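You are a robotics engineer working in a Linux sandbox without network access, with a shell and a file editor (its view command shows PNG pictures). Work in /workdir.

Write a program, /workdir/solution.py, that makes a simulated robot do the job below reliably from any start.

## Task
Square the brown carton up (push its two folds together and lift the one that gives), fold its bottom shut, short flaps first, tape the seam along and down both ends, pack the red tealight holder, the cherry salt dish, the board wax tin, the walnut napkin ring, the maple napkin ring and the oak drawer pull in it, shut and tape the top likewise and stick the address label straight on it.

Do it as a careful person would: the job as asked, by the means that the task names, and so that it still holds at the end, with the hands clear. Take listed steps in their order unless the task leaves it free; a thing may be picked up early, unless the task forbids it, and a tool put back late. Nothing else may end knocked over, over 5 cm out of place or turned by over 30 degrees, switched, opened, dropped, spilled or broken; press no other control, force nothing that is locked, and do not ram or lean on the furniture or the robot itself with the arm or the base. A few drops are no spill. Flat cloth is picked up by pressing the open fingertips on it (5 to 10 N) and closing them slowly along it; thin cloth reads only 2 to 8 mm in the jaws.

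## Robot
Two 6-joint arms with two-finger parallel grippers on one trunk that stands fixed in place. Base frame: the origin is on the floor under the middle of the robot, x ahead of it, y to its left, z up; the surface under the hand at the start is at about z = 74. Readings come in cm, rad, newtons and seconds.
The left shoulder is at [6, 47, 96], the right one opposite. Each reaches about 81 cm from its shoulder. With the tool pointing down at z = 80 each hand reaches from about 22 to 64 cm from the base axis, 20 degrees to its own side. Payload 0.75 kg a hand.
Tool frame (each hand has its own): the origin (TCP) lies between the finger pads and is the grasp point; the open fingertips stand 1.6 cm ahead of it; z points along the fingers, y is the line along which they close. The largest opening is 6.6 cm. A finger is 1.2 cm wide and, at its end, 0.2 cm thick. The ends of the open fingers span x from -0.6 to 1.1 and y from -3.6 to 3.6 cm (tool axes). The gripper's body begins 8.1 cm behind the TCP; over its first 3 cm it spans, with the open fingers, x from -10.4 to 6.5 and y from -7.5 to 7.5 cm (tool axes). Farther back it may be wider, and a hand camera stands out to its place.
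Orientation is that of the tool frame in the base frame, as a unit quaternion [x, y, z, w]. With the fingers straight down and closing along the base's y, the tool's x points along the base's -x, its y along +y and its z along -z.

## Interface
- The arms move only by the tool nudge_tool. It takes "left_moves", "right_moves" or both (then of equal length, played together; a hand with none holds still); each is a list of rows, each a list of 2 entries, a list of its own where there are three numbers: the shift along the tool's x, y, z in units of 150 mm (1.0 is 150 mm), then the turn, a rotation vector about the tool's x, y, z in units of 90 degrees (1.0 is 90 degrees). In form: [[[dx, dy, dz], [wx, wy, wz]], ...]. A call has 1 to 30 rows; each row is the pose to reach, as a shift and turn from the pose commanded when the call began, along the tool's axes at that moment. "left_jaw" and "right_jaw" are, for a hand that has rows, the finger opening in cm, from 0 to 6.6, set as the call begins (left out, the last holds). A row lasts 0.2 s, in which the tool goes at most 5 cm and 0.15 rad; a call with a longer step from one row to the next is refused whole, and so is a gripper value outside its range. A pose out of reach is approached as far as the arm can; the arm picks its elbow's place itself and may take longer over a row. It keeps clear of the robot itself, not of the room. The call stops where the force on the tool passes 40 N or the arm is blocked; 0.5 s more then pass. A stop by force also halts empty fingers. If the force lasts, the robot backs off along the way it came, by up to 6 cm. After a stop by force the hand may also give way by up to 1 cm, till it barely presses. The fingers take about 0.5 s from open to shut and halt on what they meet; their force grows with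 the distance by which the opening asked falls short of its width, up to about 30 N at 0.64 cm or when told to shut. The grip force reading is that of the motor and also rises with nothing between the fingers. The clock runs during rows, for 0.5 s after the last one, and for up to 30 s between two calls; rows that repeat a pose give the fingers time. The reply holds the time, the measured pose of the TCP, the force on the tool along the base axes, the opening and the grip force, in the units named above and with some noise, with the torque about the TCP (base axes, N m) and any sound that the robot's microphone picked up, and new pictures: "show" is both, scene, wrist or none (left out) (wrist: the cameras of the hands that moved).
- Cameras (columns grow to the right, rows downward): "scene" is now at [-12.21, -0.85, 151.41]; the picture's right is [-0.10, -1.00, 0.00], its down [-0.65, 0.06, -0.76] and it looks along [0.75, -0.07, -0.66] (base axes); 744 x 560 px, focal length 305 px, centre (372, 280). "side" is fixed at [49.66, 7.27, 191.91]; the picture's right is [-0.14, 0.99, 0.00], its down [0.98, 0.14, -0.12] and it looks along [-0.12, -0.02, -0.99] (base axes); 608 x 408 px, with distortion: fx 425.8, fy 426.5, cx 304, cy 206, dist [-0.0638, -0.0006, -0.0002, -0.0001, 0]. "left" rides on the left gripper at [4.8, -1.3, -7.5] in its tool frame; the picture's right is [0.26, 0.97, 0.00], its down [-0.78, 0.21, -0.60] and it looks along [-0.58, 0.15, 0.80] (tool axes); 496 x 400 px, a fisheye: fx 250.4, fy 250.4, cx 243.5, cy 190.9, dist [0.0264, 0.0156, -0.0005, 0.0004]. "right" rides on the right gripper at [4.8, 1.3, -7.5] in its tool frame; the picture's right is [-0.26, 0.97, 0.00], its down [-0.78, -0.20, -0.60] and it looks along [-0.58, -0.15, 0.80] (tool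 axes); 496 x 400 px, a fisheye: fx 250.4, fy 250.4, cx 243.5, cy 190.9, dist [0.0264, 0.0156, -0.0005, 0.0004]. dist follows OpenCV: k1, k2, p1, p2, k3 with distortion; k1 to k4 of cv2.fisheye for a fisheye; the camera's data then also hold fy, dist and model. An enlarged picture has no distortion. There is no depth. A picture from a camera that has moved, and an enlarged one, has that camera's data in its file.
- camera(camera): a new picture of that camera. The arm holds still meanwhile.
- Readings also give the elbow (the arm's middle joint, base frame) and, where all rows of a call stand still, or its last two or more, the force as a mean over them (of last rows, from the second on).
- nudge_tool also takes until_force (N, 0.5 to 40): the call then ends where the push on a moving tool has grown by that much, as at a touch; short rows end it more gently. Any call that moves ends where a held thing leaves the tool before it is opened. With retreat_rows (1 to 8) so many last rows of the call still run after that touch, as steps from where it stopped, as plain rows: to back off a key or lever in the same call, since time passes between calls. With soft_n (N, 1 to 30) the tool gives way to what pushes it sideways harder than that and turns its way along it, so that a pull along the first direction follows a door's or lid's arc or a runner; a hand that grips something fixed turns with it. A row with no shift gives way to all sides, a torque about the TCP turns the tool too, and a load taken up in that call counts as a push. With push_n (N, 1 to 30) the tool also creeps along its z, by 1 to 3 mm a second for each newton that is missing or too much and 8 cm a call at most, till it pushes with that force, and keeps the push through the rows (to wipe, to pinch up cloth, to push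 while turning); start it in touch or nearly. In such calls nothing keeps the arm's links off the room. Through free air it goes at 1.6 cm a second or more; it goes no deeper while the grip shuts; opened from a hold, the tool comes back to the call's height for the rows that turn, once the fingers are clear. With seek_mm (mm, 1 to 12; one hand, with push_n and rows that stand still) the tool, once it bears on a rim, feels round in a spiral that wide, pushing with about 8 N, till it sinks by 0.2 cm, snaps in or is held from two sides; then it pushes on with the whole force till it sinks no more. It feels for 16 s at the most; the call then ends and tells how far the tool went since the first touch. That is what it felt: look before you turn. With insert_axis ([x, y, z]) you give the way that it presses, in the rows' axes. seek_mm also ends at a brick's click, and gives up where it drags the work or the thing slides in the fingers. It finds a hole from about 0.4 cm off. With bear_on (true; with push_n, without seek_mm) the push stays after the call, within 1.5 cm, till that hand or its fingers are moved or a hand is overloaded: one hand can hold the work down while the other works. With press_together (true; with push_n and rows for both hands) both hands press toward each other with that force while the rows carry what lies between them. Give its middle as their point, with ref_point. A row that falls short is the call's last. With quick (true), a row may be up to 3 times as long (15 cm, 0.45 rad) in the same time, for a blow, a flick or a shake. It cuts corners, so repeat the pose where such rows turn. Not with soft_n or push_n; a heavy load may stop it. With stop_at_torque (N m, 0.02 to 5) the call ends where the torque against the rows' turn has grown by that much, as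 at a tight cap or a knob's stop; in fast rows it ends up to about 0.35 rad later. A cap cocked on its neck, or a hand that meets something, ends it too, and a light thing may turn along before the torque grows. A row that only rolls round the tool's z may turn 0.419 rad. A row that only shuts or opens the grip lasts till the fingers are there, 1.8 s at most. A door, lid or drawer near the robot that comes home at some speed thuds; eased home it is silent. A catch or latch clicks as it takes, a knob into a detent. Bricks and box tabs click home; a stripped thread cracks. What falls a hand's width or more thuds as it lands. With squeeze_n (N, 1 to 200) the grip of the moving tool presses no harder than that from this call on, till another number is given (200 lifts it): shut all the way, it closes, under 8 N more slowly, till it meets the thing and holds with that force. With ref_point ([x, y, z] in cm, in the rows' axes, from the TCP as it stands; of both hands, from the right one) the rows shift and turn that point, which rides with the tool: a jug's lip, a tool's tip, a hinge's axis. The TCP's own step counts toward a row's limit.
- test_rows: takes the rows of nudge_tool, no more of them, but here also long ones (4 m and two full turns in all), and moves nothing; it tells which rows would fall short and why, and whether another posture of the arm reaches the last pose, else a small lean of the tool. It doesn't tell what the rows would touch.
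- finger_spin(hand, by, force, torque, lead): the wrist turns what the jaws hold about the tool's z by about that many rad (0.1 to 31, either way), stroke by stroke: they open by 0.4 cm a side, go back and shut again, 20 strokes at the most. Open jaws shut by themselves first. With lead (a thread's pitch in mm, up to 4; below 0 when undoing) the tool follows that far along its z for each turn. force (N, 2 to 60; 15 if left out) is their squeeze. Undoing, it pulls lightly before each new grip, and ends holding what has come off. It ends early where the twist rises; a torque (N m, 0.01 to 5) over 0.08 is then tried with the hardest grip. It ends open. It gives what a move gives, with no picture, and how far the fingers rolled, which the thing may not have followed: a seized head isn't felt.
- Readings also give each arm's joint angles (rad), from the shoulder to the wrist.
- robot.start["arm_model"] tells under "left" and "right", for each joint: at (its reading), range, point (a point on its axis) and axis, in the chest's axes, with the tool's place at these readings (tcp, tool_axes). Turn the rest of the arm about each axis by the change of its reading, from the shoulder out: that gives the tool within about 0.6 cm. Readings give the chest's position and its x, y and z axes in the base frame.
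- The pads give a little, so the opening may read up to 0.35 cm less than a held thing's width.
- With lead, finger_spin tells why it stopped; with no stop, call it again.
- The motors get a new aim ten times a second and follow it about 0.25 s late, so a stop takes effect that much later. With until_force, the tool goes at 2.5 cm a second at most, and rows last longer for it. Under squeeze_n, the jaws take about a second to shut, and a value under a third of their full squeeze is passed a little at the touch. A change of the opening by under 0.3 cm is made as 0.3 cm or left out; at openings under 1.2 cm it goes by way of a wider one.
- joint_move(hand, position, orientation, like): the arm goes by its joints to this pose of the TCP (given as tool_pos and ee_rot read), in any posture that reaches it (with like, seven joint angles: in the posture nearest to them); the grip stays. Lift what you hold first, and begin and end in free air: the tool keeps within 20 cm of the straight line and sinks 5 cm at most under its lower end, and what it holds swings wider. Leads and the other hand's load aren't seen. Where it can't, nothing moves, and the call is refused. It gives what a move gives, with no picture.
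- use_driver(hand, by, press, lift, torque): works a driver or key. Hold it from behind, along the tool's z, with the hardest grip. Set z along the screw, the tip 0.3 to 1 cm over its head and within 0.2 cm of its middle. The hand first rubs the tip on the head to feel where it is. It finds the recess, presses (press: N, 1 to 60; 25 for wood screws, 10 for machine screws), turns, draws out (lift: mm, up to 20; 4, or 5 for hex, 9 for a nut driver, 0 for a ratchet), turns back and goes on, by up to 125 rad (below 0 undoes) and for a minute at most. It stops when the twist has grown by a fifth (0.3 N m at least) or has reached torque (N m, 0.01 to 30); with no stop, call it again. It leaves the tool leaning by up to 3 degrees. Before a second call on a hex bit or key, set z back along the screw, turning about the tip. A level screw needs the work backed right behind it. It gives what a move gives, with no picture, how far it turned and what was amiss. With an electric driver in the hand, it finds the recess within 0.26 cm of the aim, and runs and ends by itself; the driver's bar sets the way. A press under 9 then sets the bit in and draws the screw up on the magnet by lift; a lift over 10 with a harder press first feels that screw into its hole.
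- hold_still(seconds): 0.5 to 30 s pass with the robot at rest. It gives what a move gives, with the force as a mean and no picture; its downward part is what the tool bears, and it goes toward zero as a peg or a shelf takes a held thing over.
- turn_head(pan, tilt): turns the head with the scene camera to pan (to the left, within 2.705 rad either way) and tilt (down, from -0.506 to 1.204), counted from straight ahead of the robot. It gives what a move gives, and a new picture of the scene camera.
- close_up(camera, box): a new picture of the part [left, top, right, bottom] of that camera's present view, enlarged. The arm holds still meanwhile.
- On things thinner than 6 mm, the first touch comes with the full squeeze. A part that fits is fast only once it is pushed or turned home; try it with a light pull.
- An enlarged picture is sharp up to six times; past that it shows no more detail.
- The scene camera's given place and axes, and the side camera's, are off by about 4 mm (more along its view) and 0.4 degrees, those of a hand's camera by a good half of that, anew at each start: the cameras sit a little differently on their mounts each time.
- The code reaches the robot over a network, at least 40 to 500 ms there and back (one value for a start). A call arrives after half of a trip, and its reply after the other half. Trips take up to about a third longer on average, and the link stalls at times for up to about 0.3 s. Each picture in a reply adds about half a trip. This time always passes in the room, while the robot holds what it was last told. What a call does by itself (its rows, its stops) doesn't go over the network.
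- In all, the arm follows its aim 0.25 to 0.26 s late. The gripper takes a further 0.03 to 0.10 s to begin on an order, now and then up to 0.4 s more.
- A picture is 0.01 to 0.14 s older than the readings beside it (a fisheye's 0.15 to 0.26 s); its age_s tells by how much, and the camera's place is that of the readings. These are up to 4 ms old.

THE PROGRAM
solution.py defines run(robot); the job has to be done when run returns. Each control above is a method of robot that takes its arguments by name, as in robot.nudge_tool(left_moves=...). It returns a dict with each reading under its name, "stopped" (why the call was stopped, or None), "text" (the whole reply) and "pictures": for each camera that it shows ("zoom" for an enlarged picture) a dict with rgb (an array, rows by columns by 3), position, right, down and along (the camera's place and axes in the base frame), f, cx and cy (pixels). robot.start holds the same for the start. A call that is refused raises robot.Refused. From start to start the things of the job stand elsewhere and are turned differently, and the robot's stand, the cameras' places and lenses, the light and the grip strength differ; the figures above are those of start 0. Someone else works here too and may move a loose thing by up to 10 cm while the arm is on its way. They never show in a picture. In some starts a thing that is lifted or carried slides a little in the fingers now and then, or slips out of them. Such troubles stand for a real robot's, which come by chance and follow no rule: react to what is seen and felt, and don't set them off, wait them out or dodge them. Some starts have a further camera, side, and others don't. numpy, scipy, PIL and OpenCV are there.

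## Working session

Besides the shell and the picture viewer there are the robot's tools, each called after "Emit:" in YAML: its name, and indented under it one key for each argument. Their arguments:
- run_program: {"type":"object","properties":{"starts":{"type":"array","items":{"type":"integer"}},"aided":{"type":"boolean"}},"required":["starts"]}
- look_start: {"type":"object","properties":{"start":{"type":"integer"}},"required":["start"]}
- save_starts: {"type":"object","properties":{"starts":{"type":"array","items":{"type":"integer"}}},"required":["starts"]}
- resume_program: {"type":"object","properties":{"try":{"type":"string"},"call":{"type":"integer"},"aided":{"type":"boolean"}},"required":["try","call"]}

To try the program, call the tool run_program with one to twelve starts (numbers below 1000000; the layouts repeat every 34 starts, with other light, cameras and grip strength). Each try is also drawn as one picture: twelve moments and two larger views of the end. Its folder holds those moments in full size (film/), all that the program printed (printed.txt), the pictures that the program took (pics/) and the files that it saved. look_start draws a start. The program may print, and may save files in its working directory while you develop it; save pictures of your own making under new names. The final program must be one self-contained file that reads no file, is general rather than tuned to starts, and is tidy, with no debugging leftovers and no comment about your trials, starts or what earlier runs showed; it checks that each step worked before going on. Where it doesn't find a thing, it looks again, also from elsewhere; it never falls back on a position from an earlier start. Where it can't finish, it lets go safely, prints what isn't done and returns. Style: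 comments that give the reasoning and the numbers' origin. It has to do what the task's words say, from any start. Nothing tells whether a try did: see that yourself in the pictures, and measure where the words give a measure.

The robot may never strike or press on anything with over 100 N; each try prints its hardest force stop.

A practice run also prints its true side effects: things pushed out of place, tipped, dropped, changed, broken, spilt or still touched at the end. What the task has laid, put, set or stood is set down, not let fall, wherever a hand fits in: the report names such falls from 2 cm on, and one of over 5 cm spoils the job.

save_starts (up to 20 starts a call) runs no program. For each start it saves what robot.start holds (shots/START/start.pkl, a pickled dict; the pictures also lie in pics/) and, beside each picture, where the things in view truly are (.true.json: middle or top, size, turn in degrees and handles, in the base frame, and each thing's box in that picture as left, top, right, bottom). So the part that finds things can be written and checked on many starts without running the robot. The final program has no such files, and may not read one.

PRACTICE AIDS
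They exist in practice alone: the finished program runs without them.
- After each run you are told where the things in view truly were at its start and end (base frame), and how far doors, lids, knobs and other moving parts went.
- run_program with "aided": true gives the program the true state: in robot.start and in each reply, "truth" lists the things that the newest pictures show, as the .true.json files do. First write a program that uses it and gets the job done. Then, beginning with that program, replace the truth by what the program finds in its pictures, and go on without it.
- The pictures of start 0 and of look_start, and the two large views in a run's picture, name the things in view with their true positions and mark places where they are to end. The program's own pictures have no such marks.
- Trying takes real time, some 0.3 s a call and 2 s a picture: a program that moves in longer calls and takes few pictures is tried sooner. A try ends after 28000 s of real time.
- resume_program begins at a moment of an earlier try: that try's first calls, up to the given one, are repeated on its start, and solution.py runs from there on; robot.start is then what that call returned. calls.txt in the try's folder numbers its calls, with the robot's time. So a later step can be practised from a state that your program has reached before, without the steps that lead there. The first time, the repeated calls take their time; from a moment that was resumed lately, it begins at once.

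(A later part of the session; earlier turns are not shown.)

```bash
cd /workdir; ls dev/p; wc -l dev/p/*.py; cat dev/p/mk
```

```text
a_core.py
b_sight.py
c_things.py
d_bench.py
dev.py
e_square.py
f_turn.py
g_fold.py
h_gun.py
h_tape.py
i_pack.py
j_label.py
k_job.py
mk
x1.py
x10.py
x11.py
x2.py
x3.py
x4.py
x5.py
x6.py
x7.py
x8.py
x9.py
   415 dev/p/a_core.py
   165 dev/p/b_sight.py
   469 dev/p/c_things.py
   308 dev/p/d_bench.py
   155 dev/p/dev.py
   281 dev/p/e_square.py
   165 dev/p/f_turn.py
   143 dev/p/g_fold.py
   255 dev/p/h_gun.py
   270 dev/p/h_tape.py
   138 dev/p/i_pack.py
   121 dev/p/j_label.py
    66 dev/p/k_job.py
    25 dev/p/x1.py
    24 dev/p/x10.py
    26 dev/p/x11.py
     1 dev/p/x2.py
    29 dev/p/x3.py
    52 dev/p/x4.py
    34 dev/p/x5.py
    19 dev/p/x6.py
    31 dev/p/x7.py
     6 dev/p/x8.py
    19 dev/p/x9.py
  3217 total
#!/bin/bash
cd /workdir/dev/p; cat "$@" > /workdir/solution.py; date
```

```bash
cd /workdir/dev/p; grep -n "log\b\|log(\|log_\|Dev\b\|f1(" [a-k]_*.py | cut -c1-220 | wc -l; cat dev.py; cat x2.py
```

```text
60


# ================================ development only ================================
import pickle, glob, time, os
from PIL import Image
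np.set_printoptions(precision=2, suppress=True, linewidth=200)
def log(*a):
    with open('log.txt', 'a') as f: print(*a, file=f)
class Dev:
    shots = [(-12.6, -5.4)]; n = 0; seen = {}; truth = {}; body = None
_call = Body.call
def call(self, control, **k):
    Dev.body = self
    r = _call(self, control, **k); Dev.n += 1
    if r.get('truth'): Dev.truth = {t['name']: t for t in r['truth']}; Dev.seen.update(Dev.truth)
    if r.get('stopped'): log(f'  [{Dev.n}] stopped:', r['stopped'][:160])
    for l in r['text'].splitlines():
        if 'out of reach' in l: log(f'  [{Dev.n}]', l[:200])
    if r.get('pictures'):
        with open('pics.pkl', 'ab') as f:
            pickle.dump(dict(n=Dev.n, reading={k: v for k, v in self.reading.items() if k not in ('pictures', 'text', 'truth', 'arm_model')}, truth=dict(Dev.seen), now=list(Dev.truth)), f)
    return r
Body.call = call
def st(tag='', hands='lr', tr=None):
    b = Dev.body; f = lambda v: ','.join(f'{x:.1f}' for x in v); o = f'[{Dev.n}] {tag}'
    for arm in b.arms:
        if arm.name[0] in hands: o += f' | {arm.name[0]} tip={f(b.tip(arm))} e={f(b.lag(arm))} F={",".join("%.0f" % x for x in b.reading[arm.name + "_force"])} w={b.opening(arm)}'
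    log(o + (' | ' + trs(tr) if tr else ''))
def trs(keys='all'):
    o = []
    for n, t in Dev.truth.items():
        if n == 'brown carton': o.insert(0, f'C {t["centre"]} yaw {t["yaw"]:.0f} tilt {t["tilt"]}')
        elif 'now' in t: o.append(''.join(w[0] for w in n[13:].replace(" flap", "").replace("bottom", "B").replace("top", "T").split()) + f'={t["now"]:.0f}')
    return ' '.join(sorted(x for x in o if keys == 'all' or x[0] == 'C' or x[:2] in keys.split()))
def save(job, tag):
    st0 = job.body.start; job.body.start = {k: v for k, v in st0.items() if k != 'arm_model'}
    rb = job.body.robot; rd = job.body.reading; job.body.robot = None; job.body.reading = {k: v for k, v in rd.items() if k not in ('pictures', 'arm_model')}
    def flat(o, memo={}): return o
    import copyreg, io
    class P(pickle.Pickler):
        def reducer_override(s, o):
            if type(o).__name__ in CLASSES and not isinstance(o, type): return (eval, (f"__import__('types').SimpleNamespace(cls_='{type(o).__name__}')",), o.__dict__)
            return NotImplemented
    with open(f'ck_{tag}.pkl', 'wb') as f: P(f).dump((job, Dev.n, Dev.seen))
    job.body.robot = rb; job.body.reading = rd; log(f'== {tag} at call {Dev.n}')
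CLASSES = ('Body', 'Arm', 'Bench', 'Carton', 'Thing', 'Ware', 'FingerShot', 'View')
def revive(o, memo):
    if id(o) in memo: return memo[id(o)]
    if hasattr(o, 'cls_'):
        n = memo[id(o)] = object.__new__(globals()[o.cls_]); n.__dict__.update({k: revive(v, memo) for k, v in o.__dict__.items() if k != 'cls_'}); return n
    if type(o) in (list, tuple): return type(o)(revive(v, memo) for v in o)
    if type(o) is dict: return {k: revive(v, memo) for k, v in o.items()}
    return o
def restore(robot, run, tag):
    """run: glob of run folders; the checkpoint whose truth is nearest to robot.start's is taken"""
    now = {t['name']: t for t in robot.start.get('truth') or []}; best = []
    for f in sorted(glob.glob(f'/workdir/runs/{run}*/ck_{tag}.pkl')):
        raw, n, seen = pickle.load(open(f, 'rb')); rd = raw.body.reading
        d = sum(np.abs(np.subtract(t['centre'], seen[k]['centre'])).sum() for k, t in now.items() if k in seen and 'centre' in t)
        d += sum(np.abs(np.subtract(rd[k], robot.start[k])).sum() for k in ('left_tool_pos', 'right_tool_pos') if k in robot.start)
        best.append((round(d, 1), -len(best), f, raw, n, seen))
    d, _, f, raw, Dev.n, Dev.seen = min(best, key=lambda b: b[:2]); log('restored', f, d)
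    Dev.start = int(f.split('start')[-1].split('/')[0].split('_')[0])
    job = revive(raw, {}); job.body.robot = robot; Dev.body = job.body
    return job
_plan = Body.plan
def plan(self, ways, *a):
    rows = _plan(self, ways, *a); Dev.rows = [{arm.name: r[arm] for arm in r} for r in rows]; return rows
Body.plan = plan
_move = Body.move
def move(self, *a, **k):
    try: _move(self, *a, **k)
    finally:
        with open('moves.pkl', 'ab') as f:
            pickle.dump(dict(n=Dev.n, rows=getattr(Dev, 'rows', None), hold=k.get('hold', 0), tag=getattr(Dev, 'tag', ''), zero={a.name: a.errors for a in self.arms}, load={a.name: a.load for a in self.arms},
                             reading={k: v for k, v in self.reading.items() if k not in ('pictures', 'text', 'truth', 'arm_model')}), f)
Body.move = move
def ctruth():
    t = Dev.seen['brown carton']; return vec(*t['centre'][:2], t['yaw'])
def log_seen(c):
    t = Dev.seen.get('brown carton', {}); log(f'  [{Dev.n}] seen', c.state[:4].round(1), c.state[4:8].round(), f'fit {c.fit:.2f}', trs())
def log_fold(job, tag):
    l, r = job.corners(); t = Dev.seen['brown carton']
    log(f'  [{Dev.n}] {tag}: h {l[2]-74:.2f},{r[2]-74:.2f} span {np.linalg.norm(r-l):.2f}', f"lw {Dev.seen['brown carton left wall']['now']:.0f}/{t['tilt']:.0f} yaw {t['yaw']:.0f}")

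def cpose():
    """true carton: tube middle, e, n (standing only)"""
    c = Dev.seen['brown carton']; a = rad(c['yaw']); u = vec(np.cos(a), np.sin(a), 0); e = u if u[0] > 0 else -u
    b = Dev.truth.get('brown carton back wall')
    if b is not None and 'brown carton' in Dev.truth: m = (vec(*c['centre']) + vec(*b['centre'])) / 2
    else: m = vec(*c['centre']) + 8.17 * left_of(u) * (1 if c['centre'][2] > 83 else -1)
    return m, e, left_of(e)
def cstr():
    m, e, n = cpose(); return f'C {m[0]:.1f},{m[1]:.1f},{m[2]-74:.1f} y{azimuth(e):.0f} t{Dev.seen["brown carton"]["tilt"]:.0f} w{Dev.seen["brown carton left wall"]["now"]:.0f}'
def fstr(end=None):
    if end is None: end = 'bottom' if Dev.seen['brown carton']['centre'][2] > 83 else 'top'
    return end[0] + ' ' + ' '.join(f'{w[0]}{Dev.truth.get(f"brown carton {w} {end} flap", {}).get("now", np.nan):.0f}' for w in ('left', 'right', 'front', 'back'))
def f1(v): return ','.join(f'{x:.1f}' for x in v)
def log_hand(step, tag, *arms):
    b = step.body
    log(f'  [{Dev.n}] {tag}:', *[f'{a.name[0]} lag {f1(b.lag(a))} w {b.opening(a)} |' for a in arms], cstr())
def log_flaps(step, tag):
    b = step.body; log(f'  [{Dev.n}] {tag}:', fstr(), '| lag', *[f1(b.lag(a)) for a in b.arms], cstr())
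def log_gun(step, tag):
    b = step.body; g = Dev.seen['red tape gun']; C = vec(*g['centre']); H = vec(*g['handles'][0]); u = unit(C - H)
    p, R = b.pose(b.right); w = unit(np.cross(u, R[:, 1])); a = turn(w, 10.25) @ u; r = C + 14 * a + 5.1 * np.cross(w, a)
    m, e, n = cpose(); top = m + 5.2 * Z; d = r - top; v = p + R @ b.right.push_at - top
    log(f'  [{Dev.n}] {tag}: roller {d@e:.1f},{d@n:.1f},{d[2]:.1f} rigid {v@e:.1f},{v@n:.1f},{v[2]:.1f} p{deg(np.arctan2(-a[2], a@e)):.0f} lean {deg(np.arcsin(a@n)):.0f} lag {f1(b.lag(b.right))} w {b.opening(b.right)} M {np.dot(b.reading["right_moment"], n):.2f} H {f1(R.T @ (H - p))}', ','.join(b.heard), fstr()[-7:], cstr()[:-7])
def log_goods(step):
    m, e, n = cpose()
    log('    ', *[f"{k.split()[-2][:4]}({d@e:.1f},{d@n:.1f},{t['foot_top_z'][0]-74:.1f})t{t['tilt']:.0f}" for k in Packing.SLOTS if k in Dev.seen for t in [Dev.seen[k]] for d in [vec(*t['centre']) - m] if np.linalg.norm(d) < 13], cstr())
def log_label(step, tag):
    t = Dev.seen['address label']; m, e, n = cpose(); d = vec(*t['centre']) - m - 5.2 * Z; b = step.body
    log(f'  [{Dev.n}] {tag}: label {d@e:.1f},{d@n:.1f},{d[2]:.1f} yaw {wrap(t["yaw"]-azimuth(e)-90,180):.0f} tilt {t["tilt"]} lag {f1(b.lag(b.right))} w {b.opening(b.right)}', cstr())
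def log_seen(c):
    log(f'  [{Dev.n}] seen', f1(c.state[:4]), c.state[4:8].round().astype(int), f'fit {c.fit:.2f} |', cstr(), fstr())
NAMES = 'seen square stand tape1 over shunt spread p1 p2 p3 p4 p5 pack tape2 home label'.split()
def log_trouble(t):
    import traceback
    log('RETRY', f'[{Dev.n}]', t, [f.name for f in traceback.extract_tb(t.__traceback__)][1:6]); st('x'); log(cstr(), fstr())
def drive(robot, first=None, last='label', run='*', tries=4):
    """runs the steps from `first` (restored from the checkpoint before it) to `last`"""
    import traceback
    globals()['ATTEMPTS'] = tries
    try:
        i = NAMES.index(first or 'seen')
        bench = restore(robot, run, NAMES[i - 1]) if i else Bench(Body(robot)); Dev.body = bench.body
        job = Job(bench); names = [n for n in NAMES if n not in NAMES[7:13 - len(bench.goods)]]
        todo = [(n, s) for n, s in zip(names, job.steps) if i <= NAMES.index(n) <= NAMES.index(last)]
        def wrapped(name, f):
            def g():
                Dev.tag = name; f(); save(bench, name)
                if name == 'seen': open('places.txt', 'w').write(repr(dict(front=float(bench.front), back=float(bench.back), **{t.name: [round(float(v), 2) for v in t.place] for t in [bench.gun, bench.board, bench.label] + bench.goods})))
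            return g
        job.steps = [(what, wrapped(n, f)) for n, (what, f) in todo]; job.run()
        return bench
    except Exception: log('CRASH', traceback.format_exc())

def log_shot(step, tag, arm, points, margin):
    log_view(step, tag, step.bench.view(points, margin) if arm is None else step.bench.hand_view(arm, points, margin))
def log_view(step, tag, v):
    with open('views.pkl', 'ab') as f:
        pickle.dump(dict(n=Dev.n, tag=tag, step=Dev.tag, rgb=v.rgb.astype(np.uint8), position=v.position, right=v.axes[0], down=v.axes[1], along=v.axes[2], f=v.f, cx=v.centre[0], cy=v.centre[1], truth=dict(Dev.seen),
                         carton=(step.carton.state, step.carton.height), places={t.name: t.place for t in step.bench.goods + [step.bench.gun, step.bench.label]}, poses=[step.body.pose(a) for a in step.body.arms]), f)
def log_side(step, tag):
    b = step.body; p, R = b.pose(b.right); pt = p + R @ b.right.push_at
    if 'side' in b.start['pictures']:
        w = View(b.start['pictures']['side']); log_view(step, 'side ' + tag, View(step.bench.close_up('side', w.size, w.project(pt[None]), 10 * w.scale(pt))))
    log_shot(step, 'scene ' + tag, None, pt + 3 * Z, 10)
def _safe(f):
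    def g(*a, **k):
        try: return f(*a, **k)
        except Exception as x: log('  logfail', f.__name__, repr(x)); return ''
    return g
for _n in [n for n in globals() if n.startswith('log_') or n in ('cstr', 'fstr', 'st')]: globals()[_n] = _safe(globals()[_n])
def run(robot): drive(robot)
```

```bash
cd /workdir/dev/p; grep -n "log\b\|log(\|log_\|Dev\b\|f1(\|\bst(" [a-k]_*.py | grep -v "^dev.py" | cut -c1-200
```

```text
b_sight.py:50:            tone = np.log(blurred(self.rgb, 1.0) + 10)
b_sight.py:117:        self.tone = np.log(self.bright + 15)
c_things.py:15:    GRAIN = 0.002  # squared step of the log colour from pixel to pixel that counts half
c_things.py:19:        down, right = np.gradient(blurred(np.log(view.rgb + 10), 1.0), axis=(0, 1))
c_things.py:278:    All points are in the thing's own frame, with z from its foot. A tint is the log of the
d_bench.py:155:            log('  spot', thing.name, reach, place.round(1), f'{merit:.2f}')
d_bench.py:185:            log('  fallen', ware.name, reach, place.round(1), tilt, f1([f[1] * 10 for f in found]), [Dev.seen.get(ware.name, {}).get(k) for k in ('centre', 'tilt')])
d_bench.py:204:            log_seen(carton)
e_square.py:105:                log('place', here, change, f'room {room:.1f}')
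e_square.py:153:        log('touch', force, heights)
e_square.py:186:        log_fold(self, f'met {aim:.2f}')
e_square.py:198:            log_fold(self, f'F{force} {angle}')
e_square.py:233:            log_fold(self, f'arc {angles[-1]}')
e_square.py:239:        log_fold(self, 'arc 140')
f_turn.py:53:                log('free place', x, y, yaw, f'room {room:.1f}')
f_turn.py:76:        log_hand(self, 'gripped', left)
f_turn.py:85:        log_hand(self, 'down', left)
f_turn.py:102:        log_hand(self, 'squeezed', self.left, self.right)
f_turn.py:111:        log_hand(self, 'set down', self.left, self.right)
f_turn.py:158:            log_hand(self, 'nipped', left)
f_turn.py:160:            log_hand(self, 'shunted', left)
g_fold.py:73:            log_flaps(self, f'short {angle}')
g_fold.py:78:        log_flaps(self, 'short free')
g_fold.py:86:            log(f'  flap {flap} down {down:.2f} up {up:.2f}')
g_fold.py:100:            log_flaps(self, f'long {stages[-1]}')
g_fold.py:124:        log_flaps(self, 'above')
g_fold.py:127:            log_flaps(self, 'harder')
g_fold.py:131:        log_flaps(self, 'held'); log_hand(self, 'held', self.left)
h_gun.py:64:        log_hand(self, 'gun gripped', right)
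h_gun.py:121:        log_hand(self, f'gun slid {goal.round(1)} {Dev.seen["red tape gun"]["centre"]}', self.right)
h_gun.py:144:                log('  fallen', gun.place.round(1), round(merit, 2)) if merit > 0.15 else None
h_gun.py:209:                        log('  tow', change, flip, tight.round(1))
h_gun.py:232:        log_hand(self, f'hangs {Dev.seen["red tape gun"]}', right)
h_gun.py:236:        log_hand(self, f'tilted {place.round()} {Dev.seen["red tape gun"]}', right)
h_tape.py:81:                log('  gun', gun.place.round(1), change)
h_tape.py:91:        log_gun(self, 'stands')
h_tape.py:93:        log_gun(self, 'beside')
h_tape.py:106:            log_gun(self, 'beside')
h_tape.py:121:        log('RETRY gun slipped', Dev.n)
h_tape.py:142:        log('  gun in hand', slip.round(1), f'{fit:.2f}')
h_tape.py:170:        log_gun(self, str(spots[-1]))
h_tape.py:171:        if spots[-1][:2] in Dev.shots: log_side(self, str(spots[-1]))
h_tape.py:223:        log('  seam', (100 * (np.median(light, axis=1) - light.min(axis=1))).round().astype(int))
h_tape.py:231:        log('  end', (10 * (middle - np.max(sides, axis=0))).round().astype(int))
h_tape.py:247:        log_view(self, 'far leg', behind); log_view(self, 'taped', scene)
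i_pack.py:68:        log(f'  last look {ware.name} {fit:.2f}')
i_pack.py:72:            log_hand(self, ware.name, left)
i_pack.py:99:        log_hand(self, 'in', left)
i_pack.py:123:        log_goods(self)
j_label.py:40:        log('  label at', label.place.round(1), np.round(max(options), 1))
j_label.py:44:        log_shot(self, 'label near', None, label.points(), 3)
j_label.py:48:        log_label(self, 'nipped')
j_label.py:51:        log_label(self, 'peeled')
j_label.py:53:        log_label(self, 'parked')
j_label.py:76:        log_shot(self, 'label above', None, body.tip(right) + 4 * way, 7)
j_label.py:77:        log_label(self, 'above')
j_label.py:80:        log_label(self, 'laid')
j_label.py:96:        log_label(self, 'stuck')
j_label.py:105:        log('  label', place.round(1), f'{merit:.2f} off {wrap(place[2] - carton.yaw, 180):.1f}'); log_view(self, 'label stuck', edges.view)
k_job.py:44:                log_trouble(trouble)
```

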